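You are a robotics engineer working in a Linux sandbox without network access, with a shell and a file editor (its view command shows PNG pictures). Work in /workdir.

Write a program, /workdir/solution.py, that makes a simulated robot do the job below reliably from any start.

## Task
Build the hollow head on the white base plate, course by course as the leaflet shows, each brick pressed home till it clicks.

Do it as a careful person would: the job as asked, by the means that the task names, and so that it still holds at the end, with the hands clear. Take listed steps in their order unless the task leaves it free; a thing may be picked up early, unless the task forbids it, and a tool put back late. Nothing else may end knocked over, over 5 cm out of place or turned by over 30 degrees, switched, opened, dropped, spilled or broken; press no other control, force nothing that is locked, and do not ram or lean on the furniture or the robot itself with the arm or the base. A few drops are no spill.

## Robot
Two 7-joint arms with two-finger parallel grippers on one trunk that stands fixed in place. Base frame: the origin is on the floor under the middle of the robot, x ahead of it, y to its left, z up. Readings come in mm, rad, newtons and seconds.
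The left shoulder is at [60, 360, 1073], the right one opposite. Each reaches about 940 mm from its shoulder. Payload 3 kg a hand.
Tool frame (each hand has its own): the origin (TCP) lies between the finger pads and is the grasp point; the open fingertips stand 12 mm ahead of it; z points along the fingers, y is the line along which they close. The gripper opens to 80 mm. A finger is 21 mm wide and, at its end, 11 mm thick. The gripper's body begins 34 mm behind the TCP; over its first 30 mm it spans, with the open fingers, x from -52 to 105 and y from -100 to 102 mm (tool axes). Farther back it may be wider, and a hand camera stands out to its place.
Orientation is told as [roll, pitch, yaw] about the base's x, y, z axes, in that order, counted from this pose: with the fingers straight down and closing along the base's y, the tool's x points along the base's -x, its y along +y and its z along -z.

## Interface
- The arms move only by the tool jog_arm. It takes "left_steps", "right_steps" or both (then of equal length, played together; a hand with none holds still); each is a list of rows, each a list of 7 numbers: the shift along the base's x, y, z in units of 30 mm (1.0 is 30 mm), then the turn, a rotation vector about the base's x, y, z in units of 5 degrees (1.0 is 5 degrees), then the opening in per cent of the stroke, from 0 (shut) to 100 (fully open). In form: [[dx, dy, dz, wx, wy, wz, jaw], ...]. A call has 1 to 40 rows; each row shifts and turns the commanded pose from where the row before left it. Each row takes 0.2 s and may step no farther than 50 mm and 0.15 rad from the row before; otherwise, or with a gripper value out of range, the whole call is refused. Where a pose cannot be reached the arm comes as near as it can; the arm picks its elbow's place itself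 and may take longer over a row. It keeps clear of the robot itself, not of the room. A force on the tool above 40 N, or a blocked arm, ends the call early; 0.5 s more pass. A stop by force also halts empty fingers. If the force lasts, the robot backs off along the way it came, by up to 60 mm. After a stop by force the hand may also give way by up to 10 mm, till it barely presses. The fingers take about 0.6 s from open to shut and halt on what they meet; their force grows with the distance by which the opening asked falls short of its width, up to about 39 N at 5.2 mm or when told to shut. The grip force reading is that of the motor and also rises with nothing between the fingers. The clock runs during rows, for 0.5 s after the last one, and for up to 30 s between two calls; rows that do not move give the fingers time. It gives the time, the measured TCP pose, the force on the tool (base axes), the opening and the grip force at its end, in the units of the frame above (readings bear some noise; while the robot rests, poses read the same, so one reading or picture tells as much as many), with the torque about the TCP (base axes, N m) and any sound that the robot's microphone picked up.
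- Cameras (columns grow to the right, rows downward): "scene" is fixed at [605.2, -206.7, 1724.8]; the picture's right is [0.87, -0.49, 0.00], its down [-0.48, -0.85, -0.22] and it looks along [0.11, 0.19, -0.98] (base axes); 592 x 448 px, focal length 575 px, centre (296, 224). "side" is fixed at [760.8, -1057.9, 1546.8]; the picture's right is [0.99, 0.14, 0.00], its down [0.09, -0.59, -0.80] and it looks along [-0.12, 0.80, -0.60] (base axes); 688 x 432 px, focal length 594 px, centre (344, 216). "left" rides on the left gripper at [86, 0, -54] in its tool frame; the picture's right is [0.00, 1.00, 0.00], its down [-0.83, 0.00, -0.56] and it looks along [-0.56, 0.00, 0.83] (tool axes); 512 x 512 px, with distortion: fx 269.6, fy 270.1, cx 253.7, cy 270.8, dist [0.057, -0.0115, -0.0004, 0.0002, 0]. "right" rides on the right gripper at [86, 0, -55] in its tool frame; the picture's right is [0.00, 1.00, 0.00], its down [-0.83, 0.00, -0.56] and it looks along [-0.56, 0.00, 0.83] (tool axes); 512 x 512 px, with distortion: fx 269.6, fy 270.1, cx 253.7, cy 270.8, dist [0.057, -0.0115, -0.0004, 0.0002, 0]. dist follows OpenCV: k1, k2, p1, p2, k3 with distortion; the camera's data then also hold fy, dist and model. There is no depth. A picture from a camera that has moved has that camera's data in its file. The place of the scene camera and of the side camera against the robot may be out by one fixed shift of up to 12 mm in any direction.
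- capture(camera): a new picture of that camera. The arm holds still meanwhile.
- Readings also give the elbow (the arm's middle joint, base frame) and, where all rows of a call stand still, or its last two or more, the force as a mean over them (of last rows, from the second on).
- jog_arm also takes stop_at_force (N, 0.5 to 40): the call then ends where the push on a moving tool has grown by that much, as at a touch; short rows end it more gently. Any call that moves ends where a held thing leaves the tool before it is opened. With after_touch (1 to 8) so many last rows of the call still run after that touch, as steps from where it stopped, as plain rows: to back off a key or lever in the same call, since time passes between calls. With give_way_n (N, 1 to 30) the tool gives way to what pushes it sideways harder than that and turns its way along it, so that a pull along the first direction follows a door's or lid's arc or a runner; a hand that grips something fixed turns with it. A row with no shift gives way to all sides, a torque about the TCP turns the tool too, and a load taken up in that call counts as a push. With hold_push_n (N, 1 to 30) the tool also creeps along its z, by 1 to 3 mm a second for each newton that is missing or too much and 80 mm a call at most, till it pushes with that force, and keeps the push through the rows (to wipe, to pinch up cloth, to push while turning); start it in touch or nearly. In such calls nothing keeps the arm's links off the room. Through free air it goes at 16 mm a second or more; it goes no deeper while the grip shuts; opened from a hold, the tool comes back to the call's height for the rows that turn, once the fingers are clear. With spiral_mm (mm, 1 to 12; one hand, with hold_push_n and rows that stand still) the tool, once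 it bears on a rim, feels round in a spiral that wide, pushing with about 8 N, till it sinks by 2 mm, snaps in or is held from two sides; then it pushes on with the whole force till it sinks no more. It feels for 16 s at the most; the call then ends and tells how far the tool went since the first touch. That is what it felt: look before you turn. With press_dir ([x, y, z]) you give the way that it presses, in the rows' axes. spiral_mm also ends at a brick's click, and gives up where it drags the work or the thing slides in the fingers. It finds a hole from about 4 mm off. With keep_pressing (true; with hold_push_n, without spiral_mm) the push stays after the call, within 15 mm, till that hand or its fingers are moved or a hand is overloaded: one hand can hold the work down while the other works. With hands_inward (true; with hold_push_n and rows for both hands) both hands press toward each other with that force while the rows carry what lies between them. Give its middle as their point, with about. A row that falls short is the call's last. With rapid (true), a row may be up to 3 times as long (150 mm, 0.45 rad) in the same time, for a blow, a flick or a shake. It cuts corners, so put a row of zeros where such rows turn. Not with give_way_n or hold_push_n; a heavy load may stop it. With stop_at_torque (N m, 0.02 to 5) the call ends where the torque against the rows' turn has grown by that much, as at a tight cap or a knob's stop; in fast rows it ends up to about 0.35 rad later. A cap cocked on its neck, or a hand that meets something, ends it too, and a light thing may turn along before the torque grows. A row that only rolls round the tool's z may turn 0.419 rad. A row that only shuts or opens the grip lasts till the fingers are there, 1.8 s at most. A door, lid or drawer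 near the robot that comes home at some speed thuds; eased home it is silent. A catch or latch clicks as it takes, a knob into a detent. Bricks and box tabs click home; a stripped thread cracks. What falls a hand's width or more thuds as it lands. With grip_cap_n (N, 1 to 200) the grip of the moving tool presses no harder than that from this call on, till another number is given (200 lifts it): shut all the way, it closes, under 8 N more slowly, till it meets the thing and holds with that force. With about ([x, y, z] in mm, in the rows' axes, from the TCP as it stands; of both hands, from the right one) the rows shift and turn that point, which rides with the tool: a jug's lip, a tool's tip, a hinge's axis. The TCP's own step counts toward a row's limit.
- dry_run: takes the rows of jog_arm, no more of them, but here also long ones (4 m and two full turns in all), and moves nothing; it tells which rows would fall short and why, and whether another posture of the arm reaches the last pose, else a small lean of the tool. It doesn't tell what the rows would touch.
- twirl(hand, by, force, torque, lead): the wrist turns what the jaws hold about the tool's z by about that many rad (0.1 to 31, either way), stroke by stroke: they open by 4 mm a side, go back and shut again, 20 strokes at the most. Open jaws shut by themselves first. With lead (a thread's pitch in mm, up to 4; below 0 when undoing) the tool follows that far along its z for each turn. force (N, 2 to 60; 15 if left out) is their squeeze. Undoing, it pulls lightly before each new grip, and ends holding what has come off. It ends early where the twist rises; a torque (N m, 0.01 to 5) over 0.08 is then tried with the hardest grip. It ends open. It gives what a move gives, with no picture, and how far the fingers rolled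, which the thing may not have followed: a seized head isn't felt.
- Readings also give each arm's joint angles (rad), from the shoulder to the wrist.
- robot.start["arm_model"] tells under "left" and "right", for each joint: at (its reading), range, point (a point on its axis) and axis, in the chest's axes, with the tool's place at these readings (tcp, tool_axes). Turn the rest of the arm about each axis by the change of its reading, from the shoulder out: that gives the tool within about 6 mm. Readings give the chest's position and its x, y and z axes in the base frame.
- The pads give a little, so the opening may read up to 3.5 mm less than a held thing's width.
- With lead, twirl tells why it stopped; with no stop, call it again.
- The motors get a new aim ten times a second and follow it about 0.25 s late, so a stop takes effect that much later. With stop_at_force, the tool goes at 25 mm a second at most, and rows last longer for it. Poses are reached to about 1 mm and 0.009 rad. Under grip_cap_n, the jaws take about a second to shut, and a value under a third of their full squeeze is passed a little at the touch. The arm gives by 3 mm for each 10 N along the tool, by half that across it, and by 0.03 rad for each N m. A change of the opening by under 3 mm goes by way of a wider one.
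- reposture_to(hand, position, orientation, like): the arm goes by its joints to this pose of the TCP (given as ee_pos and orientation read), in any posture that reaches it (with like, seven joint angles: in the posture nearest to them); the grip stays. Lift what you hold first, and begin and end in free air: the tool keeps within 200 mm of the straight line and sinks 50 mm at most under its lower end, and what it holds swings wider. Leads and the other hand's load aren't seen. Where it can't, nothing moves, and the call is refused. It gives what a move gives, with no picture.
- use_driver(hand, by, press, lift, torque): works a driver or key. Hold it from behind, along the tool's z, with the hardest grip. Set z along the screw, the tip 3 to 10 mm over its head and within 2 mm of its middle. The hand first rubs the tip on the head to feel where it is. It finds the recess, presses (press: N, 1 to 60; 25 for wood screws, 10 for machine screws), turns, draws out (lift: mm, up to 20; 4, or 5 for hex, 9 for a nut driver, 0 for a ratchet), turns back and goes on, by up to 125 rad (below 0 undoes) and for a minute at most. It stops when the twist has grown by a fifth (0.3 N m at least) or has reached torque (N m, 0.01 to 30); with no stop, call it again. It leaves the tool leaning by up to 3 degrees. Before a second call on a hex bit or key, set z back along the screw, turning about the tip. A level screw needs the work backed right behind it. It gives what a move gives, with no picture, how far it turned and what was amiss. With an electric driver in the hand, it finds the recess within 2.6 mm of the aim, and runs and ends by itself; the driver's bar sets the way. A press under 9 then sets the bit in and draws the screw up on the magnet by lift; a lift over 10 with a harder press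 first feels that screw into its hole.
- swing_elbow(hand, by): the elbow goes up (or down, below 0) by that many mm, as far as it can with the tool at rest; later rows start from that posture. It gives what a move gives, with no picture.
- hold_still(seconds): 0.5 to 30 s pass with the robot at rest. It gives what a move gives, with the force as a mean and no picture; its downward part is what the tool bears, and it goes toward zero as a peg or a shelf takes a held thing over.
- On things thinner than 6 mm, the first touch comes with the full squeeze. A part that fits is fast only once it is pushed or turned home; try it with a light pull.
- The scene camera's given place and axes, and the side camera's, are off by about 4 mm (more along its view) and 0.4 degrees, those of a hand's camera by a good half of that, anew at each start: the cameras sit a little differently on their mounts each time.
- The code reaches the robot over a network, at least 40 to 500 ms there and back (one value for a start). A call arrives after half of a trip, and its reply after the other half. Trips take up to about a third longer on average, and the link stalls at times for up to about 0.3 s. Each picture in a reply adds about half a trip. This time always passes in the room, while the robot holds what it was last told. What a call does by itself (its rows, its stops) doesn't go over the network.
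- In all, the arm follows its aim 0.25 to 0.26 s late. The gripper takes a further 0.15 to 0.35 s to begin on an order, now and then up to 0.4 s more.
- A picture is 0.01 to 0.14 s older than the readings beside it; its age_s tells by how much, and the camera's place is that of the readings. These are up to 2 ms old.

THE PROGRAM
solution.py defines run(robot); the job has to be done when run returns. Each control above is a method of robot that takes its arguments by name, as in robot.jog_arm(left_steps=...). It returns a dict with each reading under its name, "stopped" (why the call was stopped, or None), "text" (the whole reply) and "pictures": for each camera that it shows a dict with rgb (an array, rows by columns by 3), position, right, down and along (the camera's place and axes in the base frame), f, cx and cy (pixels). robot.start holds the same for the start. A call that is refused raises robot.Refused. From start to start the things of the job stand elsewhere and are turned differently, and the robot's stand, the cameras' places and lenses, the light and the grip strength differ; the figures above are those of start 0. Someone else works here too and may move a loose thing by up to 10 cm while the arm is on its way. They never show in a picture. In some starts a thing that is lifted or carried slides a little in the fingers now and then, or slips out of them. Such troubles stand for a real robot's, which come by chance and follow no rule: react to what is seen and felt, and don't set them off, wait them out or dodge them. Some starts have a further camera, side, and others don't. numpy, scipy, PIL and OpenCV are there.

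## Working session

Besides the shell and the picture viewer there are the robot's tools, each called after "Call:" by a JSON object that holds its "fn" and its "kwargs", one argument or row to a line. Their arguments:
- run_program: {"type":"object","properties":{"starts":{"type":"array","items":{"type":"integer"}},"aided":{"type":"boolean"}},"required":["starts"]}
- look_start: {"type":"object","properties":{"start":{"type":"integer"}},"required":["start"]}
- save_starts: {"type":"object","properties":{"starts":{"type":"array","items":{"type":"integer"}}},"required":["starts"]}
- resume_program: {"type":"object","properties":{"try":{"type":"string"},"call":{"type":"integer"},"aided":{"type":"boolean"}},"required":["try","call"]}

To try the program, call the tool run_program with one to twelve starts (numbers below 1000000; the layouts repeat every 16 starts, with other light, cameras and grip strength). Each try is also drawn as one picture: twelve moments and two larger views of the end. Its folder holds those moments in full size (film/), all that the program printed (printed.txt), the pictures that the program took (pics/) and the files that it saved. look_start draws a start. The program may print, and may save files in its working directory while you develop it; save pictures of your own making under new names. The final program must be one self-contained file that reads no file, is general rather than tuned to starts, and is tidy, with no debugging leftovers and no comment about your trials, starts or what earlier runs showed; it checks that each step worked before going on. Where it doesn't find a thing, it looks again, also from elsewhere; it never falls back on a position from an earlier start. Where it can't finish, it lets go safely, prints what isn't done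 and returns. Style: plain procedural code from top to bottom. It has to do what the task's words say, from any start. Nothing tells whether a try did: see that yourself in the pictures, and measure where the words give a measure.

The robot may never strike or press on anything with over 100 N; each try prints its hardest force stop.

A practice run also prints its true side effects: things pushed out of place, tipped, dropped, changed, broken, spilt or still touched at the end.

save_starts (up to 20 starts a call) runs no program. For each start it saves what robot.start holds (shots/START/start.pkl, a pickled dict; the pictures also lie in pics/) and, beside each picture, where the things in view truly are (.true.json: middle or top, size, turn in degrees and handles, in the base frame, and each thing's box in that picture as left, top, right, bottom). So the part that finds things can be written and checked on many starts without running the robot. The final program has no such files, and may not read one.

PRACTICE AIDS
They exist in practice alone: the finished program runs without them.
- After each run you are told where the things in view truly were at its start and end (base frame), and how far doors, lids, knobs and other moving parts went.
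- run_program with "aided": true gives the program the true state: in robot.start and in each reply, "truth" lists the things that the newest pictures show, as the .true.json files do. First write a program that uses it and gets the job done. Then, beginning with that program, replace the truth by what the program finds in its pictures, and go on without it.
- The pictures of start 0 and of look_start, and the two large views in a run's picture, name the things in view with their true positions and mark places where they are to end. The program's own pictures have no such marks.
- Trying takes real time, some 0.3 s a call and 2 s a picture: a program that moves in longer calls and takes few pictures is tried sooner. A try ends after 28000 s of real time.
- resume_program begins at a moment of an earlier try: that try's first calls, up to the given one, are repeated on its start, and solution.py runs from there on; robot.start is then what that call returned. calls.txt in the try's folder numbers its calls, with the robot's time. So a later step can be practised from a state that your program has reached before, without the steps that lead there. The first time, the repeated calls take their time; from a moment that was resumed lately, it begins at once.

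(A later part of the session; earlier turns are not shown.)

```bash
cd /workdir/dev; cat p2_vision.py
```

```text
# ---------------------------------------------------------------- pictures

def make_view(picture):
    """A picture with its camera's pose, its lens and the maps that the searches share."""
    camera = pose(picture["position"])
    camera[:3, :3] = Rotation.from_matrix(np.c_[picture["right"], picture["down"], picture["along"]]).as_matrix()
    lens = np.r_[picture["f"], picture.get("fy", picture["f"]), picture["cx"], picture["cy"],
                 picture.get("dist", np.zeros(5))]
    rgb = np.asarray(picture["rgb"], np.float32)
    soft = np.log(cv2.GaussianBlur(rgb, (0, 0), 0.6) + 8)
    warmth = soft[..., 0] - soft[..., 2]
    counts, edges = np.histogram(warmth[soft[..., 0] > 4.2], bins=65, range=(0, 1.3))
    wood = edges[np.argmax(gaussian_filter1d(counts * (edges[:-1] - 0.2).clip(0), 4))]
    return SimpleNamespace(camera=camera, lens=lens, blue=rgb[..., 2].copy(), warmth=warmth, light=soft[..., 0],
                           wood=wood, fingers=[])


def lens_map(lens, points):
    """Pixels of points given in the camera's axes."""
    fx, fy, cx, cy, k1, k2, p1, p2, k3 = lens
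    depth = np.maximum(points[..., 2], 1.0)
    x, y = (points[..., 0] / depth).clip(-1.6, 1.6), (points[..., 1] / depth).clip(-1.6, 1.6)
    r2 = x * x + y * y
    gain = 1 + r2 * (k1 + r2 * (k2 + r2 * k3))
    return np.stack([cx + fx * (x * gain + 2 * p1 * x * y + p2 * (r2 + 2 * x * x)),
                     cy + fy * (y * gain + p1 * (r2 + 2 * y * y) + 2 * p2 * x * y)], -1)


def project(view, points):
    return lens_map(view.lens, put(inv(view.camera), points))


def on_level(view, pixels, z):
    """Where the rays through pixels meet the level plane at height z."""
    fx, fy, cx, cy = view.lens[:4]
    matrix = np.array([[fx, 0, cx], [0, fy, cy], [0, 0, 1]])
    flat = cv2.undistortPoints(np.asarray(pixels, float).reshape(-1, 1, 2), matrix, view.lens[4:])[:, 0]
    rays = np.c_[flat, np.ones(len(flat))] @ view.camera[:3, :3].T
    return view.camera[:3, 3] + rays * ((z - view.camera[2, 3]) / np.minimum(rays[:, 2:], -1e-3))


def grain_at(view, place):
    """The size of a pixel at a place."""
    return norm(place[:3, 3] - view.camera[:3, 3]) / view.lens[0]


def sample(image, pixels, method=cv2.INTER_LINEAR):
    """The image's values at pixels, 0 outside it."""
    pixels = np.asarray(pixels, np.float32)
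    return cv2.remap(image, pixels.reshape(-1, pixels.shape[-2], 2), None, method).reshape(pixels.shape[:-1])


def open_part(view, solids=(), margin=0):
    """1 for the pixels that neither these solids nor the camera's own fingers hide, else 0."""
    mask = np.ones(view.warmth.shape, np.uint8)
    for corners in list(solids) + view.fingers:
        outline = cv2.convexHull((project(view, corners) * 16).round().astype(np.int32))
        cv2.fillConvexPoly(mask, outline, 0, shift=4)
    return cv2.erode(mask, np.ones((2 * margin + 1, 2 * margin + 1)), borderValue=0).astype(np.float32)


def whiteness(view):
    """About 1 on white things, 0 on wood and on dark things."""
    wood = abs(view.warmth - view.wood) < 0.15
    bright = view.light > np.median(view.light[wood]) - 0.7 if wood.any() else True
    return (((view.wood - view.warmth - 0.1) / 0.2).clip(0, 1) * bright).astype(np.float32)


def search_plate(view, heights, solids=()):
    """Rough pose of the plate, as a white rectangle on a ground that is not white, or None."""
    white, seen = whiteness(view), open_part(view, solids)
    cell = 3.0
    xs, ys, near = np.arange(100, 1000, cell), np.arange(-800, 800, cell), np.arange(-32, 33) * cell
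    stamps = []
    for yaw in np.radians(np.arange(0, 180, 4)):
        local = put(level(0, 0, 0, -yaw), grid(near, near, [0]))[:, :2]
        beyond = (abs(local) - PLATE_HALF).max(1).reshape(len(near), -1)
        inner, outer = (beyond < -1) & (beyond > -12), (beyond > 1) & (beyond < 12)
        stamps.append((yaw, (inner / inner.sum() - outer / outer.sum()).astype(np.float32)))
    best, found = 0.55, None
    for z in heights:
        pixels = project(view, grid(xs, ys, [z])).reshape(len(xs), len(ys), 2)
        top = (sample(white, pixels) - 0.5) * sample(seen, pixels)
        for yaw, stamp in stamps:
            _, score, _, (j, i) = cv2.minMaxLoc(cv2.matchTemplate(top, stamp, cv2.TM_CCORR))
            if score > best:
                best, found = score, level(xs[i + 32], ys[j + 32], z, yaw)
    return found


def search_leaflet(views, plate):
    """Pose of the middle of the leaflet's foot (x along it, y into the leaflet), or None."""
    slope = np.array([0, np.cos(LEAFLET_LEAN), np.sin(LEAFLET_LEAN)])
    across, up = np.linspace(-0.47, 0.47, 12) * LEAFLET_WIDE, np.linspace(0.08, 0.9, 6) * LEAFLET_HIGH

    def rim(margin):
        points = [(a, -margin) for a in across] + [(s * (LEAFLET_WIDE / 2 + margin), b) for s in (-1, 1) for b in up]
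        return np.array([(a, 0, -1) + b * slope for a, b in points])

    def stands(trials, points):
        cos, sin = np.cos(trials[:, :1]), np.sin(trials[:, :1])
        x, y = points[:, 0] + trials[:, 1:2], points[:, 1] + trials[:, 2:3]
        return np.stack([cos * x - sin * y, sin * x + cos * y, points[:, 2] + 0 * x], -1) + plate[:3, 3]

    maps = [(view, cv2.morphologyEx(whiteness(view), cv2.MORPH_CLOSE, np.ones((5, 5))),
             (abs(view.warmth - view.wood) < 0.25).astype(np.float32)) for view in views]
    trials = grid(np.radians(np.arange(0, 360, 5)), np.arange(-400, 401, 30), np.arange(40, 460, 15))
    for margin, step in ((16, 1.0), (10, 0.4), (6, 0.2), (5, 0.1)):
        score = np.zeros(len(trials))
        for view, white, wood in maps:
            for part in np.array_split(np.arange(len(trials)), len(trials) // 20000 + 1):
                score[part] += (sample(white, project(view, stands(trials[part], rim(-margin))))
                                * sample(wood, project(view, stands(trials[part], rim(margin))))).mean(1)
        best = trials[np.argsort(-score)[:6]]
        nearby = np.linspace(-1, 1, 7) * step
        trials = (best[:, None] + grid(nearby * 0.07, nearby * 30, nearby * 15)).reshape(-1, 3)
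    if score.max() < 0.4:
        return None
    return level(*stands(best[:1], np.array([[0, 0, -PLATE_THICK]]))[0, 0], best[0, 0])


def fit_outline(view, outline, rim, corners, middle):
    """Slides and turns a convex thing on its level till it fills an outline that lacks a rim of so many pixels.

    Gives its pose and the misfit in pixels.
    """
    angles = np.arange(32) * np.pi / 16
    ways = np.c_[np.cos(angles), np.sin(angles)]
    reach = (outline @ ways.T).max(0) + rim
    yaws = np.radians(np.arange(0, 180, 6))
    for spread in (6, 3, 0):
        shapes = np.array([put(level(*middle, yaw), corners) for yaw in yaws])
        gaps = reach - (project(view, shapes) @ ways.T).max(1)
        here, *beside = project(view, middle + np.array([(0, 0, 0), (1, 0, 0), (0, 1, 0)]))
        effects = np.c_[ways @ (beside - here).T, np.ones(len(ways))]
        cures = np.linalg.lstsq(effects, gaps.T, rcond=None)[0].T
        cures[:, 2] = cures[:, 2].clip(-0.7, 0.7)
        misfits = np.sqrt(((gaps - cures @ effects.T) ** 2).mean(1))
        best = misfits.argmin()
        middle, yaw = middle + (*cures[best, :2], 0), yaws[best]
        yaws = yaw + np.radians(np.linspace(-spread, spread, 9))
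    return level(*middle, yaw), misfits[best]


def search_bricks(view, table, solids=()):
    """The bricks that lie on bare wood in a picture."""
    seen, inside = open_part(view, solids) > 0, open_part(view, solids, 1) > 0
    wood = ((abs(view.warmth - view.wood) < 0.2) & (view.light > 3.9) & seen).astype(np.float32)
    weight = cv2.GaussianBlur(wood, (0, 0), 12) + 1e-4
    warmer = view.warmth - (cv2.GaussianBlur(view.warmth * wood, (0, 0), 12) + 1e-4 * view.wood) / weight
    lighter = view.light - (cv2.GaussianBlur(view.light * wood, (0, 0), 12) + 1e-4 * 5) / weight
    bare = (abs(view.warmth - view.wood) < 0.14) & (view.light > np.average(view.light, weights=wood + 1e-9) - 0.9)
    bricks = []
    for colour, rim, mask in (("black", 1.5, (warmer < -0.25) | ((lighter < -0.85) & (warmer < 0.25))),
                              ("yellow", 0.4, (warmer > 0.27) & (lighter > -1.1))):
        mask = binary_fill_holes(cv2.morphologyEx((mask & seen).astype(np.uint8), cv2.MORPH_CLOSE, np.ones((3, 3))))
        mask = cv2.morphologyEx(mask.astype(np.uint8), cv2.MORPH_OPEN, np.ones((3, 3)))
        count, labels, stats, _ = cv2.connectedComponentsWithStats(mask)
        for label in range(1, count):
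            if not 25 < stats[label, cv2.CC_STAT_AREA] < 30000:
                continue
            blob = (labels == label).astype(np.uint8)
            outline = cv2.convexHull(cv2.findNonZero(blob))[:, 0].astype(np.float32)
            spots = on_level(view, outline, table + COURSE / 2)
            middle, sides, _ = cv2.minAreaRect(spots[:, :2].astype(np.float32))
            ring = cv2.dilate(blob, np.ones((11, 11))) > cv2.dilate(blob, np.ones((5, 5)))
            if (min(sides) < 9 or max(sides) > 90 or not inside[blob > 0].all()
                    or bare[ring].mean() < 0.6 or blob.sum() < 0.75 * cv2.contourArea(outline)):
                continue
            fits = []
            for length in sorted({part.length for part in PLAN if part.colour == colour}):
                place, misfit = fit_outline(view, outline, rim, brick_corners(length), np.r_[middle, table])
                fits.append(SimpleNamespace(colour=colour, length=length, pose=place, misfit=misfit,
                                            grain=grain_at(view, place)))
            brick = min(fits, key=lambda fit: fit.misfit)
            if brick.misfit < max(1.2, 1.4 / brick.grain) and brick.grain < 2.6:
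                bricks.append(brick)
    return bricks


def find_edges(view, image, seen, marks, ridges, reach):
    """Looks across each mark for a step down in the image, or for a dark line where ridges says so.

    A mark is a point, a point beside it along the edge and one on the edge's dark side. Gives the pixels
    found, the directions across the edges, and which marks are in sight and which were found.
    """
    middle, along, outside = np.moveaxis(project(view, marks), 1, 0)
    along = (along - middle) / norm(along - middle, axis=1, keepdims=True)
    across = np.c_[along[:, 1], -along[:, 0]]
    across *= np.sign((across * (outside - middle)).sum(1, keepdims=True))
    steps = np.arange(-reach - 3, reach + 3.01, 0.25)
    lines = middle[:, None] + across[:, None] * steps[:, None]
    values = sum(sample(image, lines + side * along[:, None], cv2.INTER_CUBIC) for side in (-1, 0, 1)) / 3
    strength = np.where(ridges[:, None], 16 * gaussian_filter1d(values, 4, order=2),
                        -4 * gaussian_filter1d(values, 3, order=1)) / (values.mean(1, keepdims=True) + 10)
    peak = strength[:, 12:-12].argmax(1) + 12
    before, top, after = (strength[np.arange(len(peak)), peak + shift] for shift in (-1, 0, 1))
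    offset = steps[peak] + 0.125 * (before - after) / np.minimum(before - 2 * top + after, -1e-9)
    pixels = middle + across * offset[:, None]
    in_sight = np.minimum(sample(seen, middle), sample(seen, pixels)) > 0.99
    return pixels, across, in_sight, in_sight & (top > np.maximum(before, after)) & (top > 0.02)


def plate_marks(eye):
    """Marks on the plate's four sides (kinds 0 to 3) and on the shaded flanks of its studs (kind 4)."""
    marks, kinds = [], []
    for kind, (axis, side) in enumerate(itertools.product((0, 1), (-1, 1))):
        along, out = np.eye(3)[axis], side * np.eye(3)[1 - axis]
        for length in np.arange(2 - PLATE_HALF[axis], PLATE_HALF[axis] - 1, 2):
            point = length * along + PLATE_HALF[1 - axis] * out
            marks.append((point, point + 0.1 * along, point + 0.1 * out))
            kinds.append(kind)
    for stud in grid(np.arange(-6.5, 7) * PITCH, np.arange(-5.5, 6) * PITCH, [STUD / 2]):
        for angle in np.arctan2(eye[1] - stud[1], eye[0] - stud[0]) + np.radians((-50, 0, 50)):
            out = np.array([np.cos(angle), np.sin(angle), 0])
            point = stud + STUD_RADIUS * out
            marks.append((point, point + 0.1 * np.array([-out[1], out[0], 0]), point + 0.1 * out))
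            kinds.append(4)
    return np.array(marks), np.array(kinds)


def fit_plate(view, start, slack, built=(), solids=()):
    """Exact pose of the plate and the edges that gave it, or None. slack tells how far each freedom is in doubt."""
    change = np.zeros(6)
    for reach in (14, 6, 2.5, 1.5):
        place = start @ twist(change)
        marks, kinds = plate_marks(put(inv(place), view.camera[:3, 3]))
        seen = open_part(view, built_solids(built, place) + list(solids), 5)
        pixels, across, in_sight, found = find_edges(view, view.blue, seen, put(place, marks), kinds == 4, reach)
        found &= (kinds < 4) | (reach < 2)
        if found.sum() < 30:
            return None

        def misfit(trial):
            gaps = ((project(view, put(start @ twist(trial), marks[:, 0])) - pixels) * across).sum(1)
            return np.r_[gaps[found], 0.3 * trial / slack]

        change = least_squares(misfit, change, loss="cauchy", f_scale=max(0.25, reach / 6), x_scale=slack).x
    good = found.copy()
    good[found] = abs(misfit(change)[:-6]) < 0.8
    shares = [good[kinds == kind].sum() / max(in_sight[kinds == kind].sum(), 12) for kind in range(5)]
    print("   plate", change[:3], change[3:] * 1e3, np.array(shares), good.sum(), misfit(change)[:-6][good[found]].std().round(2))  #DBG
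    if sorted(shares[:4])[1] < 0.4 or shares[4] < 0.3:
        return None
    return SimpleNamespace(pose=start @ twist(change), points=marks[good, 0], pixels=pixels[good],
                           across=across[good], studs=kinds[good] == 4)


def brick_ends(view, place, length):
    """How far along itself a held brick lies from a pose, by its near lower and its far upper edge, or None."""
    end, shifts = brick_half(length)[0], []
    for x, z, wide in ((-end, 0, 5), (end, COURSE, 0.6)):
        marks = put(place, [((x, y, z), (x, y + 0.1, z), (0.99 * x, y, z)) for y in np.linspace(-wide, wide, 7)])
        pixels, _, _, found = find_edges(view, view.blue, np.ones_like(view.blue), marks, np.zeros(7, bool), 7)
        shifts.append(((on_level(view, pixels, marks[0, 0, 2]) - marks[:, 0]) @ place[:3, 0])[found])
    if any(len(shift) < 4 or np.median(abs(shift - np.median(shift))) > 0.25 for shift in shifts):
        return None
    return np.array([np.median(shift) for shift in shifts]) - END_BLUR * np.array([1, -1])
```

```bash
cd /workdir/dev; cat p3_motion.py; cat p4_find.py
```

```text
# ---------------------------------------------------------------- room for the hands

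def box_gaps(points, place, half, low, high):
    """Distances of points from a box that stands on a pose; below 0 inside it."""
    local = put(inv(place), points)
    beyond = np.maximum((*-half, low) - local, local - (*half, high))
    return norm(beyond.clip(0), axis=1) + np.minimum(beyond.max(1), 0)


def thing_gaps(job, points, but=None):
    """Distances of points from the plate, the model and the loose bricks."""
    bricks = [(brick.pose, brick.length) for brick in job.loose if brick is not but]
    bricks += [(job.plate @ seat_of(part), part.length) for part in job.built]
    return np.min([box_gaps(points, job.plate, PLATE_HALF, -PLATE_THICK, STUD)]
                  + [box_gaps(points, place, brick_half(length), 0, COURSE + STUD) for place, length in bricks], 0)


def leaflet_gap(job, points):
    if job.leaflet is None:
        return np.inf
    x, y, z = put(inv(job.leaflet), points).T
    sin, cos = np.sin(LEAFLET_LEAN), np.cos(LEAFLET_LEAN)
    return np.max([abs(x) - LEAFLET_WIDE / 2, z * cos - y * sin, z - LEAFLET_HIGH * sin, y - LEAFLET_HIGH], 0).min()


def bearing(job, hand, place):
    """The direction from the shoulder to a place."""
    x, y = place[:2, 3] - job.shoulder[hand][:2]
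    return np.arctan2(y, x)


def wrist_turn(job, hand, place):
    """How far the last joint is from the middle of its range."""
    return wrapped(yaw_of(place) - bearing(job, hand, place) - WRIST_MIDDLE[hand])


def leeway(job, hand, place):
    """How far a hand's pose is from the limits of the arm and from the leaflet; below 0 where it won't do."""
    shoulder = job.shoulder[hand]
    inward = put(inv(place), shoulder)[:2]
    wrist = put(place, (*inward * WRIST_ASIDE / norm(inward), WRIST_BACK))
    stretch = norm(wrist - shoulder)
    arm = np.vstack([put(place, grid([0], [0], (130, WRIST_BACK))), np.linspace(wrist, shoulder, 8)])
    return min(ARM_LONG - stretch, stretch - ARM_SHORT, 100 * (WRIST_PLAY - abs(wrist_turn(job, hand, place))),
               leaflet_gap(job, put(place, HAND_BODY)) - 10, leaflet_gap(job, arm) - 80)


def finger_room(job, place, opening, but):
    """How near a hand comes to the table and to the things on it, on its way down to a pose."""
    xs, inner = np.linspace(-10.5, 10.5, 5), opening / 2
    tip = grid(xs, inner + np.array([0, 5.5, 11]), (-FINGERTIP, -4, 4))
    shank = grid(xs, inner + np.array([11, 19, 27]), (8, 18, 28))
    points = put(place, np.vstack([tip, shank, tip * (1, -1, 1), shank * (1, -1, 1), HAND_BODY]))
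    return min(thing_gaps(job, points, but).min(), points[:, 2].min() - job.table)


# ---------------------------------------------------------------- moving

def tool(job, hand):
    """A hand's measured pose."""
    return pose(job.reading[hand + "_ee_pos"], Rotation.from_euler("xyz", job.reading[hand + "_orientation"]).as_rotvec())


def force(job, hand):
    return np.array(job.reading.get(hand + "_mean force", job.reading[hand + "_ft_force"]))


def jog(job, hand, steps, rests=0, **options):
    """Plays steps of shift and turn, then rests for some rows; tells whether nothing stopped them."""
    jaw = 100 * job.opening[hand] / STROKE
    rows = [[*step[:3] / 30, *np.degrees(step[3:]) / 5, jaw] for step in list(steps) + [np.zeros(6)] * rests]
    for first in range(0, len(rows), 40):
        job.reading = job.robot.jog_arm(**{hand + "_steps": np.array(rows[first:first + 40]).tolist()}, **options)
        job.clicks += "click" in str(job.reading.get("heard"))
        if job.reading["stopped"] or job.reading.get("heard"): print("   !", job.reading["stopped"], job.reading.get("heard"))  #DBG
        if job.reading["stopped"]:
            return False
    return True


def step_between(start, goal):
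    return np.r_[goal[:3, 3] - start[:3, 3], turn_of(goal @ inv(start))]


def way_between(job, hand, start, goal, stride=40.0):
    """Poses on the straight way to a goal, turned the way round that the wrist allows."""
    ends = np.array([np.r_[place[:3, 3], bearing(job, hand, place) + WRIST_MIDDLE[hand] + wrist_turn(job, hand, place),
                           turn_of(level(0, 0, 0, -yaw_of(place)) @ place)] for place in (start, goal)])
    change = ends[1] - ends[0]
    count = int(max(norm(change[:3]) / stride, norm(change[3:]) / 0.135)) + 1
    return [level(*state[:4]) @ pose(turn=state[4:]) for state in np.linspace(*ends, count + 1)[1:]]


def follow(job, hand, poses, rests=0, **options):
    """Moves through poses; tells whether the hand arrived."""
    steps = [step_between(*pair) for pair in zip([tool(job, hand)] + poses, poses)]
    free = jog(job, hand, steps, rests, **options)
    left = step_between(tool(job, hand), poses[-1])
    if norm(left[:3]) > 3 or norm(left[3:]) > 0.03: print("   short", left, job.reading["text"][-300:] if free else "")  #DBG
    return free and norm(left[:3]) < 5 and norm(left[3:]) < 0.05


def rise(job, hand, by):
    here = tool(job, hand)
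    return follow(job, hand, way_between(job, hand, here, raised(here, by), 20))


def feel_to(job, hand, goal):
    """Goes slowly to a goal and stops at a touch; tells whether it arrived."""
    return follow(job, hand, way_between(job, hand, tool(job, hand), goal, 5), stop_at_force=6)


def travel(job, hand, goal):
    """Goes to a goal over the model and round the leaflet, and comes to rest; tells whether it arrived."""
    here = tool(job, hand)
    start, end = (raised(place, max(job.table + CRUISE - place[2, 3], 0)) for place in (here, goal))
    needed = min(0, leeway(job, hand, start), leeway(job, hand, end)) - 2
    away = -job.leaflet[:3, 1] if job.leaflet is not None else np.zeros(3)
    for back, up, inward in sorted(itertools.product((0, 70, 150), (0, 110, 230), (0, 100)), key=sum):
        corners = [start]
        for place in (start, end) if back + up + inward else ():
            outward = level(0, 0, 0, bearing(job, hand, place))[:3, 0]
            height = max(job.table + CRUISE + up - place[2, 3], 0)
            corners.append(pose(back * away - inward * outward + (0, 0, height)) @ place)
        corners.append(end)
        legs = [way_between(job, hand, *pair) for pair in zip(corners, corners[1:])]
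        if all(leeway(job, hand, place) > needed for leg in legs for place in leg):
            if len(legs) > 1: print("   detour", back, up, inward)  #DBG
            if start[2, 3] - here[2, 3] > 3:
                legs.insert(0, way_between(job, hand, here, start, 20))
            if end[2, 3] - goal[2, 3] > 3:
                legs.append(way_between(job, hand, end, goal, 20))
            return follow(job, hand, [place for leg in legs for place in leg + leg[-1:]], 1)
    print("   no way", goal[:3, 3], needed)  #DBG
    return False


def settle(job, hand, goal, within):
    """Nudges the hand till it stands on a goal, which the arm alone reaches to about a millimetre."""
    for count in range(14):
        left = step_between(tool(job, hand), goal)
        if norm(left[:2]) < within + 0.02 * count and abs(left[2]) < 0.6 and norm(left[3:]) < 0.007:
            break
        if not jog(job, hand, [0.7 * left], 1):
            break
    print("   settled", count, left[:3], left[3:] * 1e3)  #DBG


def set_jaws(job, hand, opening):
    job.opening[hand] = opening
    jog(job, hand, [], 3)
    return job.reading[hand + "_opening"]


def park(job, hand):
    """Takes a hand up beside its shoulder, out of the other's way and out of the scene camera's view."""
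    goal = pose(job.shoulder[hand] + (280, 130 if hand == "left" else -130, 40))
    if norm(step_between(tool(job, hand), goal)[:3]) > 10 and not travel(job, hand, goal):
        raise Trouble(f"the {hand} arm could not be moved out of the way")


def press(job, hand, most):
    """Pushes down by steps till a click or till this force, and eases off again; tells whether it clicked.

    An arm under load creeps away from its shoulder and would drag the plate, so the steps lean against that.
    """
    clicks, start = job.clicks, tool(job, hand)
    outward = level(0, 0, 0, bearing(job, hand, start))[:2, 0]
    gone, felt = np.zeros(6), np.zeros(3)
    while job.clicks == clicks and felt[2] < most - 1.5 and gone[2] > -26:
        depth = min(3.0, 0.4 * (most - felt[2]))
        lean = 0.3 * depth * (-outward if felt[2] > 1.5 else -0.4 * outward)
        step = np.r_[lean + 0.15 * felt[:2], -depth, 0, 0, 0]
        free = jog(job, hand, [step / 2] * 2, 3)
        gone, felt = gone + step, force(job, hand)
        print("    press", gone[:3], put(inv(job.goal), tool(job, hand)[:3, 3]), step_between(job.goal, tool(job, hand))[3:] * 1e3, felt, round(felt[:2] @ outward, 1))  #DBG
        if not free:
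            return job.clicks > clicks
    sunk = start[2, 3] - tool(job, hand)[2, 3]
    jog(job, hand, [-gone * max(1 + sunk / gone[2], 0) / 3] * 3, 2)
    print("    eased", put(inv(job.goal), tool(job, hand)[:3, 3]), force(job, hand))  #DBG
    return job.clicks > clicks


# ---------------------------------------------------------------- finding things

def look(job, camera):
    view = make_view(job.robot.capture(camera=camera)["pictures"][camera])
    if camera in HANDS:
        place = tool(job, camera)
        view.fingers = [put(place, solid) for solid in finger_solids(job.reading[camera + "_opening"])]
        if camera == job.hand and job.mount is not None:
            view.camera, view.lens = place @ job.mount, job.lens
    else:
        view.camera = pose(job.shifts.get(camera, (0, 0, 0))) @ view.camera
    return view


def fixed_cameras(job):
    return [camera for camera in ("scene", "side") if camera in job.robot.start["pictures"]]


def note_bricks(job, view):
    """Brings the list of loose bricks up to date with a picture."""
    solids = [plate_solid(job.plate), leaflet_solid(job.leaflet)] + built_solids(job.built, job.plate)
    seen = [brick for brick in search_bricks(view, job.table, solids) if apart(brick.pose, job.plate) < 600]
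    clear = open_part(view, solids, 4)
    for old in list(job.loose):
        again = [brick for brick in seen
                 if brick.colour == old.colour and apart(brick.pose, old.pose) < 10 + 4 * max(old.grain, brick.grain)]
        grain = grain_at(view, old.pose)
        if again and grain > max(old.grain, CLOSE_GRAIN):
            seen = [brick for brick in seen if brick is not again[0]]
        elif again or (grain < CLOSE_GRAIN and sample(clear, project(view, put(old.pose, brick_corners(old.length)))).all()):
            job.loose = [brick for brick in job.loose if brick is not old]
    job.loose += seen


def note_room(job, views):
    """Finds the leaflet in the fixed cameras' pictures, once the plate has shown how far each of them is out."""
    for camera, view in views.items():
        plate = search_plate(view, [job.plate[2, 3]])
        if plate is not None and apart(plate, job.plate) < 35:
            shift = job.plate[:3, 3] - plate[:3, 3]
            job.shifts[camera] = job.shifts.get(camera, 0) + shift
            view.camera = pose(shift) @ view.camera
    job.leaflet = search_leaflet(list(views.values()), job.plate)
    if job.leaflet is None:
        raise Trouble("the leaflet was not found")
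    print("leaflet", job.leaflet[:3, 3], np.degrees(yaw_of(job.leaflet)).round(1), job.shifts)  #DBG


def set_plate(job, plate):
    """Takes a new pose of the plate, which looks the same half a turn round."""
    if job.plate is not None and abs(wrapped(yaw_of(plate) - yaw_of(job.plate))) > np.pi / 2:
        plate = plate @ level(0, 0, 0, np.pi)
    job.plate, job.table = plate, plate[2, 3] - PLATE_THICK


def view_pose(job, ahead, height, yaw, tilt=0.0, aside=0.0):
    """A pose of the builder from which its camera sees the plate."""
    return level(*job.plate[:3, 3], yaw) @ pose(turn=(0, tilt, 0)) @ pose((ahead, aside, height))


def search_from(job, height, heights):
    """Looks for the plate with the builder's camera from well above where it was; gives the picture or None."""
    for turn in (0, 1.2, -1.2):
        place = view_pose(job, 10, height, bearing(job, job.hand, job.plate) + turn)
        if leeway(job, job.hand, place) > 0 and travel(job, job.hand, place):
            view = look(job, job.hand)
            plate = search_plate(view, heights)
            print("search plate", None if plate is None else (plate[:3, 3], np.degrees(yaw_of(plate))))  #DBG
            if plate is not None:
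                set_plate(job, plate)
                return view
    return None


def adjust_camera(job, shots, mount, lens):
    """Fits the camera's place on the hand, its lens and the plate's pose to all pictures of the plate so far."""
    slack = np.r_[[3] * 3, [0.008] * 3, 0.015, 3, 3, [30] * 3, 0.3, 0.3, 0.3]

    def unpack(change):
        return (mount @ twist(change[:6]), lens + np.r_[lens[:2] * change[6], change[7:9], np.zeros(5)],
                job.plate @ level(*change[9:13]))

    def misfit(change):
        new_mount, new_lens, plate = unpack(change)
        gaps = [((lens_map(new_lens, put(inv(place @ new_mount) @ plate, edges.points)) - edges.pixels)
                 * edges.across).sum(1) + np.where(edges.studs, *change[13:]) for place, edges in shots]
        return np.concatenate(gaps + [2 * change / slack])

    fit = least_squares(misfit, np.zeros(len(slack)), x_scale=slack)
    job.mount, job.lens, plate = unpack(fit.x)
    set_plate(job, plate)
    print("  adjust", fit.x[:3], fit.x[3:6] * 1e3, fit.x[6] * 100, fit.x[7:9], fit.x[13:], plate[:3, 3], np.degrees(yaw_of(plate)).round(2), fit.fun.std().round(3))  #DBG
    return fit.fun.std()


def calibrate(job):
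    """Looks at the plate from several sides with the builder's camera; tells whether the pictures agree."""
    job.mount = None
    view = search_from(job, 150, job.plate[2, 3] + np.arange(-30, 31, 5))
    if view is None:
        return False
    mount, lens = inv(tool(job, job.hand)) @ view.camera, view.lens
    shots, facing = [], bearing(job, job.hand, job.plate)
    for ahead, height, turn, tilt in ((30, 110, 0, 0), (20, 80, 0, -20), (50, 72, -40, 0), (0, 35, -80, 0), (20, 80, -80, 20),
                                      (20, 80, 0, 20), (0, 35, 20, 0), (50, 72, 80, 0), (20, 80, 80, -20)):
        place = view_pose(job, ahead, height, facing + np.radians(turn), np.radians(tilt))
        if leeway(job, job.hand, place) < 0 or not travel(job, job.hand, place):
            continue
        view = look(job, job.hand)
        edges = fit_plate(view, job.plate, np.array([5, 5, 5, 0.02, 0.02, 0.1]), solids=[leaflet_solid(job.leaflet)])
        if edges is None:
            continue
        shots.append((tool(job, job.hand), edges))
        if adjust_camera(job, shots, mount, lens) > 0.8:
            return False
    return len(shots) >= 4


def survey(job):
    """Finds the plate, the leaflet and the bricks, chooses the builder and calibrates its camera."""
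    for _ in range(3):
        for hand in HANDS:
            park(job, hand)
        views = {camera: look(job, camera) for camera in fixed_cameras(job)}
        for view in itertools.chain(views.values(), (look(job, hand) for hand in HANDS)):
            plate = search_plate(view, job.shoulder["left"][2] - np.arange(180, 480, 25))
            if plate is not None:
                break
        else:
            continue
        set_plate(job, plate)
        job.hand = min(HANDS, key=lambda hand: norm(plate[:2, 3] - job.shoulder[hand][:2]))
        if search_from(job, 310, plate[2, 3] + np.arange(-60, 61, 10)) is None:
            continue
        note_room(job, views)
        if calibrate(job):
            note_room(job, views)
            if job.plate[:3, 1] @ job.leaflet[:3, 1] < 0:
                job.plate = job.plate @ level(0, 0, 0, np.pi)
            note_bricks(job, views["scene"])
            job.ground = [put(job.plate, box((*-PLATE_HALF, 0), (*PLATE_HALF, 0)))] + [b.pose[:3, 3] for b in job.loose]
            return
    raise Trouble("the base plate was not found")


def sweep(job, wanted):
    """Searches for a brick with the fixed cameras, then with the hands' from places round the plate."""
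    for hand in HANDS:
        park(job, hand)
    for camera in fixed_cameras(job):
        note_bricks(job, look(job, camera))
    if wanted():
        return
    for x, y in ((0, 0), (-170, 0), (-320, 0), (-240, 140), (0, 130), (240, 140), (320, 0), (170, 0)):
        spot = pose(put(level(*job.plate[:3, 3], yaw_of(job.leaflet)), (x, y, 0)))
        for hand, back in itertools.product(sorted(HANDS, key=lambda hand: hand != job.hand), (0, 70, 140)):
            place = level(*spot[:3, 3], bearing(job, hand, spot)) @ pose((-back, 0, 160))
            if leeway(job, hand, place) > 0:
                if reach_with(job, hand, place):
                    note_bricks(job, look(job, hand))
                break
        if wanted():
            return


def reach_with(job, hand, goal):
    """Travels with one hand, once the other is out of the way."""
    park(job, HANDS[1 - HANDS.index(hand)])
    return travel(job, hand, goal)
```

```bash
cd /workdir/dev; cat p5_build.py; cat p9_dev.py; cat xb.py; cat lib.py; cat show.py
```

```text
# ---------------------------------------------------------------- taking bricks

def build_grips(job, part, along, height):
    """The grips, with the fingers straight down and across the brick, from which a part can be set."""
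    return [SimpleNamespace(hand=job.hand, width=2 * PITCH, spare=6, pose=level(0, 0, 0, turn) @ pose((along, 0, height)))
            for turn in np.arange(0, 6, np.pi / 2 if part.length == 2 else np.pi)]


def fetch_grips(job, length):
    """All grips that will do to carry a brick elsewhere, the surest first."""
    grips = []
    for hand, quarter, tilt, skew, shift in itertools.product(HANDS, range(4), (0, 12, -12, 22, 30, 37), (0, 18, -18), (0, 1, -1)):
        wide, long = np.array((length, 2) if quarter % 2 else (2, length)) * PITCH
        lean, askew = np.radians(tilt), np.radians(skew)
        place = (level(0, 0, 0, quarter * np.pi / 2) @ level(shift * (long / 2 - 5), 0, 0, askew)
                 @ pose((0, 0, 3 + FINGERTIP * np.cos(lean) + 10.5 * abs(np.sin(lean))), (0, lean, 0)))
        cost = abs(tilt) + 2 * abs(skew) + 14 * abs(shift) + wide / 4 + 20 * (hand != job.hand)
        grips.append((cost, SimpleNamespace(hand=hand, width=wide + 22 * abs(np.sin(askew)), spare=0, pose=place)))
    return [grip for _, grip in sorted(grips, key=lambda pair: pair[0])]


def choose_grip(job, brick, grips):
    """The first grip for which there is reach and room, with the opening to go down with, or None."""
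    for grip in grips:
        place = brick.pose @ grip.pose
        if min(leeway(job, grip.hand, raised(place, by)) for by in (0, CRUISE - LOW_GRIP)) > grip.spare:
            for play in (18, 12, 7):
                if finger_room(job, place, grip.width + play, brick) > (2.5 if play > 7 else 1):
                    return grip, grip.width + play
    return None


def holds(job, hand):
    return job.opening[hand] == 0 and job.reading[hand + "_opening"] > 6


def pick(job, brick, grips):
    """Looks at a brick from close by, grips it and takes it off the list; gives the hand and the brick, or None."""
    for looks in range(4):
        choice = choose_grip(job, brick, sorted(grips, key=lambda grip: grip.spare and abs(wrapped(
            yaw_of(brick.pose @ grip.pose) - bearing(job, grip.hand, brick.pose)))))
        if choice is None:
            return None
        grip, opening = choice
        hand, place = grip.hand, brick.pose @ grip.pose
        above = raised(place, CRUISE - LOW_GRIP)
        off = step_between(tool(job, hand), above)
        job.opening[hand] = opening
        if looks and norm(off[:3]) < 20 and norm(off[3:]) < 0.6:
            break
        if not reach_with(job, hand, above):
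            grips = [other for other in grips if other is not grip]
            continue
        job.loose = [other for other in job.loose if other is not brick]
        note_bricks(job, look(job, hand))
        same = [other for other in job.loose if (other.colour, other.length) == (brick.colour, brick.length)]
        nearest = min(same, key=lambda other: apart(other.pose, brick.pose), default=None)
        if nearest is None or apart(nearest.pose, brick.pose) > 30:
            print("   not there")  #DBG
            return None
        brick = nearest
        print("  seen", brick.colour, brick.length, brick.pose[:2, 3], np.degrees(yaw_of(brick.pose)).round(1), round(brick.misfit, 2), "opening", opening)  #DBG
    else:
        return None
    if travel(job, hand, above) and feel_to(job, hand, place):
        settle(job, hand, place, 1.0)
        if grip.width - 11 < set_jaws(job, hand, 0) < grip.width + 3:
            job.loose = [other for other in job.loose if other is not brick]
            job.load = SimpleNamespace(hand=hand, brick=brick, pose=inv(tool(job, hand)) @ brick.pose)
            print("  gripped", job.reading[hand + "_opening"], job.reading[hand + "_grip_force"], job.load.pose[:3, 3])  #DBG
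            return job.load
        print("  missed", job.reading[hand + "_opening"])  #DBG
        set_jaws(job, hand, opening)
    rise(job, hand, CRUISE - LOW_GRIP)
    return None


def free_spots(job, near):
    """Places on the table between the bricks and the plate, the roomy and near ones first."""
    outline = cv2.convexHull(np.vstack(job.ground)[:, :2].astype(np.float32))
    low, high = outline[:, 0].min(0), outline[:, 0].max(0)
    spots = grid(np.arange(low[0], high[0], 12), np.arange(low[1], high[1], 12), [job.table])
    spots = spots[[cv2.pointPolygonTest(outline, tuple(spot[:2]), True) > 10 for spot in spots]]
    room = thing_gaps(job, spots)
    costs = norm(spots - near, axis=1) + 12 * (55 - room).clip(0)
    return [spots[index] for index in np.argsort(costs) if room[index] > 30]


def put_down(job):
    """Lays the held brick where the builder can take it."""
    hand, brick, held = job.load.hand, job.load.brick, job.load.pose
    opening = job.reading[hand + "_opening"] + 12
    here = tool(job, hand)
    facing = yaw_of(here @ held) - bearing(job, hand, here)
    grips = [build_grips(job, brick, along, LOW_GRIP) for along in (-8, 8)]
    failures = 0
    for spot, turn in itertools.product(free_spots(job, (here @ held)[:3, 3]), (0, 0.7, -0.7, 1.4, -1.4)):
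        brick.pose = level(*spot, bearing(job, hand, pose(spot)) + facing + turn)
        place = brick.pose @ inv(held)
        if (min(leeway(job, hand, raised(place, by)) for by in (0, CRUISE - LOW_GRIP)) < 5
                or leeway(job, job.hand, level(*spot + (0, 0, LOW_GRIP), bearing(job, job.hand, brick.pose))) < 20
                or finger_room(job, place, opening, None) < 2 or not all(choose_grip(job, brick, some) for some in grips)):
            continue
        print("  put down at", spot)  #DBG
        if travel(job, hand, raised(place, CRUISE - LOW_GRIP)) and holds(job, hand):
            feel_to(job, hand, raised(place, 0.3))
        failures += 1
        if tool(job, hand)[2, 3] - place[2, 3] < 8 or not holds(job, hand):
            if holds(job, hand):
                job.loose.append(brick)
            set_jaws(job, hand, opening)
            job.load = None
            rise(job, hand, max(job.table + CRUISE - tool(job, hand)[2, 3], 0))
            return
        if failures == 4:
            break
    raise Trouble("no place was found to put a brick down")


def candidates(job, part):
    """The loose bricks that may be the part, the likeliest first."""
    bricks = [brick for brick in job.loose if brick.colour == part.colour
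              and (brick.length == part.length or brick.grain > CLOSE_GRAIN)]
    return sorted(bricks, key=lambda brick: (abs(brick.length - part.length), apart(brick.pose, job.plate)))


def take(job, part, along, height):
    """Gets a brick for a part into the builder's fingers, by way of a free spot if need be."""
    grips = build_grips(job, part, along, height)
    for _ in range(14):
        if not any(brick.length == part.length for brick in candidates(job, part)) and not candidates(job, part):
            print("  sweep")  #DBG
            sweep(job, lambda: candidates(job, part))
        bricks = candidates(job, part)
        if not bricks:
            break
        right = [brick for brick in bricks if brick.length == part.length]
        ready = [brick for brick in right if choose_grip(job, brick, grips)]
        if ready:
            if pick(job, ready[0], grips):
                return
        elif choose_grip(job, bricks[0], fetch_grips(job, bricks[0].length)) is None:
            print("  no grip for", bricks[0].pose[:2, 3])  #DBG
            job.loose = [brick for brick in job.loose if brick is not bricks[0]]
        elif pick(job, bricks[0], fetch_grips(job, bricks[0].length)):
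            put_down(job)
    raise Trouble(f"no {part.colour} 2 x {part.length} brick could be taken")


# ---------------------------------------------------------------- setting bricks

def neighbour_sides(job, part):
    """For each brick of its course that a part touches, the direction away from it in the plate's frame."""
    def half(other):
        return abs(seat_of(other)[:2, :2]) @ brick_half(other.length)

    sides = []
    for other in job.built:
        offset = (seat_of(part) - seat_of(other))[:2, 3]
        gaps = abs(offset) - half(part) - half(other)
        if other.course == part.course and gaps.max() < 1:
            sides.append(np.sign(offset) * (gaps > 0))
    return sides


def sight(job, part):
    """Measures the plate anew and checks the held brick; tells whether it still lies as it was gripped."""
    hand, doubts = job.hand, 0
    for ahead, aside in ((50, 0), (30, 35), (30, -35), (0, 0), (60, 30), (10, -20)):
        place = view_pose(job, ahead, CRUISE - PLATE_THICK, yaw_of(job.plate @ seat_of(part) @ inv(job.load.pose)), aside=aside)
        if leeway(job, hand, place) < 0 or not travel(job, hand, place):
            if not holds(job, hand):
                return False
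            continue
        view = look(job, hand)
        brick = tool(job, hand) @ job.load.pose
        solids = [put(brick, brick_corners(part.length)), leaflet_solid(job.leaflet)]
        edges = fit_plate(view, job.plate, np.array([5, 5, 0.01, 1e-5, 1e-5, 0.05]), job.built, solids)
        if edges is None:
            if search_from(job, 190, [job.plate[2, 3]]) is None:
                raise Trouble("the base plate is gone")
            continue
        job.plate = level(*edges.pose[:2, 3], job.plate[2, 3], yaw_of(edges.pose))
        ends = brick_ends(view, brick, part.length)
        print("  plate", job.plate[:2, 3], np.degrees(yaw_of(job.plate)).round(2), "ends", ends)  #DBG
        if ends is not None and abs(ends).max() < 0.9:
            job.load.pose = job.load.pose @ pose((ends @ (0.45, 0.2), 0, 0))
            return True
        doubts += 1
        if doubts == 2:
            break
    return False


def press_on_top(job, part):
    """Presses a brick that lies loose on its place with the shut fingertips; tells whether it clicked."""
    hand = job.hand
    top = level(*(job.plate @ seat_of(part))[:3, 3] + (0, 0, COURSE + STUD + FINGERTIP), yaw_of(tool(job, hand)))
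    job.goal = top  #DBG
    follow(job, hand, way_between(job, hand, tool(job, hand), raised(top, 8), 10))
    set_jaws(job, hand, 0)
    settle(job, hand, raised(top, 4), 0.7)
    return press(job, hand, 36)


def set_between(job, part, goal):
    """Feeds a brick, held by its top, into the gap between two others and presses it home from above."""
    hand, across = job.hand, job.plate[:3, 0]
    for offset in (0, 0.3, -0.3, 0.6, -0.6, 0.9, -0.9):
        place = pose(offset * across) @ goal
        settle(job, hand, raised(place, COURSE + 1.5), 0.2)
        jog(job, hand, [np.array([0, 0, -1.0, 0, 0, 0])] * 4, 3)
        print("    peck", offset, put(inv(goal), tool(job, hand)[:3, 3]), force(job, hand), job.reading[hand + "_ft_torque"])  #DBG
        if tool(job, hand)[2, 3] - goal[2, 3] < COURSE - 1.2:
            break
        jog(job, hand, [np.array([0, 0, 4.0, 0, 0, 0])], 1)
    else:
        return False
    feel_to(job, hand, raised(place, 3.2))
    print("    in", put(inv(goal), tool(job, hand)[:3, 3]), force(job, hand))  #DBG
    set_jaws(job, hand, 24)
    job.load = None
    feel_to(job, hand, raised(place, -1))
    set_jaws(job, hand, 14.5)
    set_jaws(job, hand, 24)
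    if press_on_top(job, part):
        return True
    raise Trouble("the brick between the eyes did not click")


def set_brick(job, part, sides):
    """Sets the held brick on its studs and presses it home; tells whether it clicked."""
    hand = job.hand
    goal = job.plate @ seat_of(part) @ inv(job.load.pose)
    job.goal = goal  #DBG
    away = job.plate[:3, :2] @ np.sign(sum(sides, np.zeros(2)))
    beside = pose(2.5 * away) @ goal
    if not travel(job, hand, raised(beside, job.table + CRUISE - goal[2, 3])):
        return False
    if sides and not away.any():
        return feel_to(job, hand, raised(goal, COURSE + 4)) and set_between(job, part, goal)
    if not feel_to(job, hand, raised(beside, 4.5)):
        return False
    settle(job, hand, raised(goal, 3.0), 0.3)
    if not holds(job, hand) or not press(job, hand, 37):
        return False
    set_jaws(job, hand, 22)
    job.load = None
    return True


def build(job, part):
    """Takes a brick for a part of the plan and sets it, with new tries where that fails."""
    hand, sides = job.hand, neighbour_sides(job, part)
    height = HIGH_GRIP if sides and not sum(sides).any() else LOW_GRIP
    for _ in range(6):
        turn = max((0, np.pi), key=lambda turn: -abs(wrapped(yaw_of(job.plate @ seat_of(part)) + turn - bearing(job, hand, job.plate)))
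                   + min(leeway(job, hand, job.plate @ seat_of(part) @ level(0, 0, LOW_GRIP, turn)), 0))
        take(job, part, part.grip * np.cos(turn), height)
        held = job.load.pose
        job.load.pose = pose((held[0, 3], 0, held[2, 3]), (0, turn_of(held @ level(0, 0, 0, -yaw_of(held)))[1], 0))
        seat = SimpleNamespace(**{**vars(part), "way": part.way + np.degrees(turn)})
        for _ in range(2):
            if not sight(job, seat):
                break
            done = set_brick(job, seat, sides)
            rise(job, hand, job.table + CRUISE - tool(job, hand)[2, 3])
            if done:
                job.built.append(part)
                return
        if holds(job, hand):
            put_down(job)
        else:
            print("  lost it")  #DBG
            job.load = None
            set_jaws(job, hand, 40)
            note_bricks(job, look(job, hand))
    raise Trouble(f"a {part.colour} 2 x {part.length} brick would not click")


def run(robot):
    chest = pose(robot.start["chest position"])
    chest[:3, :3] = np.transpose(robot.start["chest axes"])
    job = SimpleNamespace(
        robot=robot, reading=robot.start, clicks=0, opening=dict.fromkeys(HANDS, STROKE),
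        shoulder={hand: put(chest, robot.start["arm_model"][hand]["point"][1]) for hand in HANDS},
        hand=None, mount=None, lens=None, shifts={}, plate=None, table=0.0, leaflet=None, ground=[],
        loose=[], built=[], load=None)
    DEV(job)  #DBG
    try:
        survey(job) if not job.built and job.mount is None else None
        for part in PLAN[len(job.built):]:
            MARK(job, part)  #DBG
            build(job, part)
    except (Trouble, robot.Refused) as trouble:
        print(f"Stopped: {trouble}.")
    try:
        if job.load:
            put_down(job)
        for hand in HANDS:
            park(job, hand)
    except (Trouble, robot.Refused) as trouble:
        print(f"While clearing away: {trouble}.")
    MARK(job, None)  #DBG
    for part in PLAN[len(job.built):]:
        print(f"Not done: step {part.step}, {part.colour} 2 x {part.length} brick.")
    print(f"{len(job.built)} of {len(PLAN)} bricks are pressed home.")


import pickle, builtins, time
np.set_printoptions(linewidth=220, suppress=True, precision=2)
_lines = []
_out = open("dbg.txt", "w")


def print(*a):
    builtins.print(*a, file=_out, flush=True)
    if str(a[0]).startswith(("Stopped", "While", "==S")) or "pressed home" in str(a[0]):
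        builtins.print(*a)


class Counter:
    def __init__(self, robot):
        self._r, self.n = robot, 0

    def __getattr__(self, name):
        f = getattr(self._r, name)
        if name in ("start", "Refused"):
            return f

        def call(*a, **k):
            self.n += 1
            r = f(*a, **k)
            if name == "capture":
                _shots.append((self.n, k["camera"], {a: b for a, b in _job[0].reading.items() if a != "pictures"}, _job[0].mount, _job[0].lens))
                print("  picture", self.n, k["camera"])
            return r
        return call


_shots, _job = [], []


def DEV(job):
    _job.append(job)
    job.robot = Counter(job.robot)
    if RESUME:
        for k, v in pickle.loads(bytes.fromhex(RESUME)).items():
            setattr(job, k, v)


def MARK(job, part):
    if part is None:
        return pickle.dump(_shots, open("shots.pkl", "wb"))
    print("== part", len(job.built), part.colour, part.length, "call", job.robot.n, "t", job.reading["t"], "loose", len(job.loose), time.strftime("%H:%M:%S"))
    pickle.dump({k: v for k, v in vars(job).items() if k not in ("robot", "reading")}, open(f"state{len(job.built)}.pkl", "wb"))
    pickle.dump(_shots, open("shots.pkl", "wb"))
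    if len(job.built) >= LIMIT:
        raise Trouble("limit")
import numpy as np
from scipy.spatial.transform import Rotation as Rot
np.set_printoptions(linewidth=220,suppress=True,precision=2)
G={}
def jog(rows,tag='',**kw):
    h=G['h'];r=G['robot'].jog_arm(**{h+'_steps':[[float(x) for x in list(np.array(q[:3])/30)+list(np.degrees(q[3:6])/5)+[G['jaw']]] for q in rows]},**kw);G['r']=r
    if tag: print(tag,np.array(r[h+'_ee_pos'])-G['p'],(np.array(r[h+'_orientation'])-G['o'])*1e3,np.array(r.get(h+'_mean force',r[h+'_ft_force'])),r[h+'_ft_torque'],r[h+'_opening'],r['stopped'] or '',r.get('heard',''))
    return r
Z=[0]*6
def begin(robot,h,shift=(0,0,0)):
    G.update(robot=robot,h=h,jaw=0,r=robot.start,p=np.array(robot.start[h+'_ee_pos'])+shift,o=np.array(robot.start[h+'_orientation']));print(G['p'],G['o'])
def here():
    r=G['r'];h=G['h'];return np.r_[np.array(r[h+'_ee_pos'])-G['p'],np.array(r[h+'_orientation'])-G['o']]
def settle(t,tol=.25):
    for i in range(14):
        e=np.r_[t,0,0,0]-here()
        if np.linalg.norm(e[:2])<tol and abs(e[2])<.6: break
        jog([e*.7,Z])
    print('settled',i,here()*[1,1,1,1e3,1e3,1e3])
def press(most,rot=0,lean=.3,sh=(60,360),dz=2.):
    out=G['p'][:2]-sh;out/=np.linalg.norm(out);F=np.zeros(3);gone=np.zeros(6);h=G['h']
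    while F[2]<most-1.5 and gone[2]>-30:
        d=min(dz,.4*(most-F[2]))
        s=np.r_[-lean*d*out*(1 if F[2]>1.5 else .4)+.15*F[:2],-d,-rot*here()[3:]]
        r=jog([s/2,s/2,Z,Z,Z],'  p');gone+=s;F=np.array(r[h+'_mean force'])
        if r.get('heard') or r['stopped']: break
    print('gone',gone*[1,1,1,1e3,1e3,1e3])
    return gone,r.get('heard')
import pickle,sys,json,glob,re
for _p in ('p1_head','p2_vision','p3_motion','p4_find','p5_build'): exec(open(f'/workdir/dev/{_p}.py').read())
np.set_printoptions(linewidth=200,suppress=True,precision=2)
def rundir(n): return glob.glob(f'/workdir/runs/{int(n):03d}_*')[0]
def files(run):
    F=sorted([f for f in glob.glob(f'{run}/pics/*.png') if not f.split('/')[-1].startswith('000')],key=lambda f:int(f.split('/')[-1].split('_')[0]))
    N=[int(m) for m in re.findall(r'picture (\d+)',open(f'{run}/dbg.txt').read())]
    return dict(zip(N[::-1],F[::-1])) if len(F)>len(N) else dict(zip(N,F))
def picture(f):
    p=json.load(open(f[:-4]+'.json'));p['rgb']=cv2.imread(f)[...,::-1];return p
def shot(run,n):
    for k,c,r,m,l in pickle.load(open(f'{run}/shots.pkl','rb')):
        if k==n:
            v=make_view(picture(files(run)[n]));H=None
            if c in HANDS:
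                H=tool(SimpleNamespace(reading=r),c);v.fingers=[put(H,s) for s in finger_solids(r[c+'_opening'])]
                if m is not None and norm((H@m)[:3,3]-v.camera[:3,3])<10: v.camera,v.lens=H@m,l
            return v,H,r
exec(open('/workdir/dev/lib.py').read())
# show.py run n n n ... [crop=x0,y0,w]
run=rundir(sys.argv[1]);F=files(run);crop=[a for a in sys.argv if a.startswith('crop=')];I=[]
for a in sys.argv[2:]:
    if a.isdigit():
        i=cv2.imread(F[int(a)])
        if crop: x,y,w=map(int,crop[0][5:].split(','));i=i[y:y+w,x:x+w]
        i=cv2.resize(i,(512,512),interpolation=cv2.INTER_CUBIC);cv2.putText(i,a,(5,25),0,.8,(0,0,255),2);I.append(i)
        if 'blue' in sys.argv: I.append(cv2.cvtColor(np.clip(i[...,0]*2.,0,255).astype('u1'),cv2.COLOR_GRAY2BGR))
c=min(len(I),4 if len(I) in(4,7,8) or len(I)>9 else 3)
I+=[I[0]*0]*(-len(I)%c)
cv2.imwrite('/workdir/view/a.png',np.vstack([np.hstack(I[k:k+c]) for k in range(0,len(I),c)]))
```

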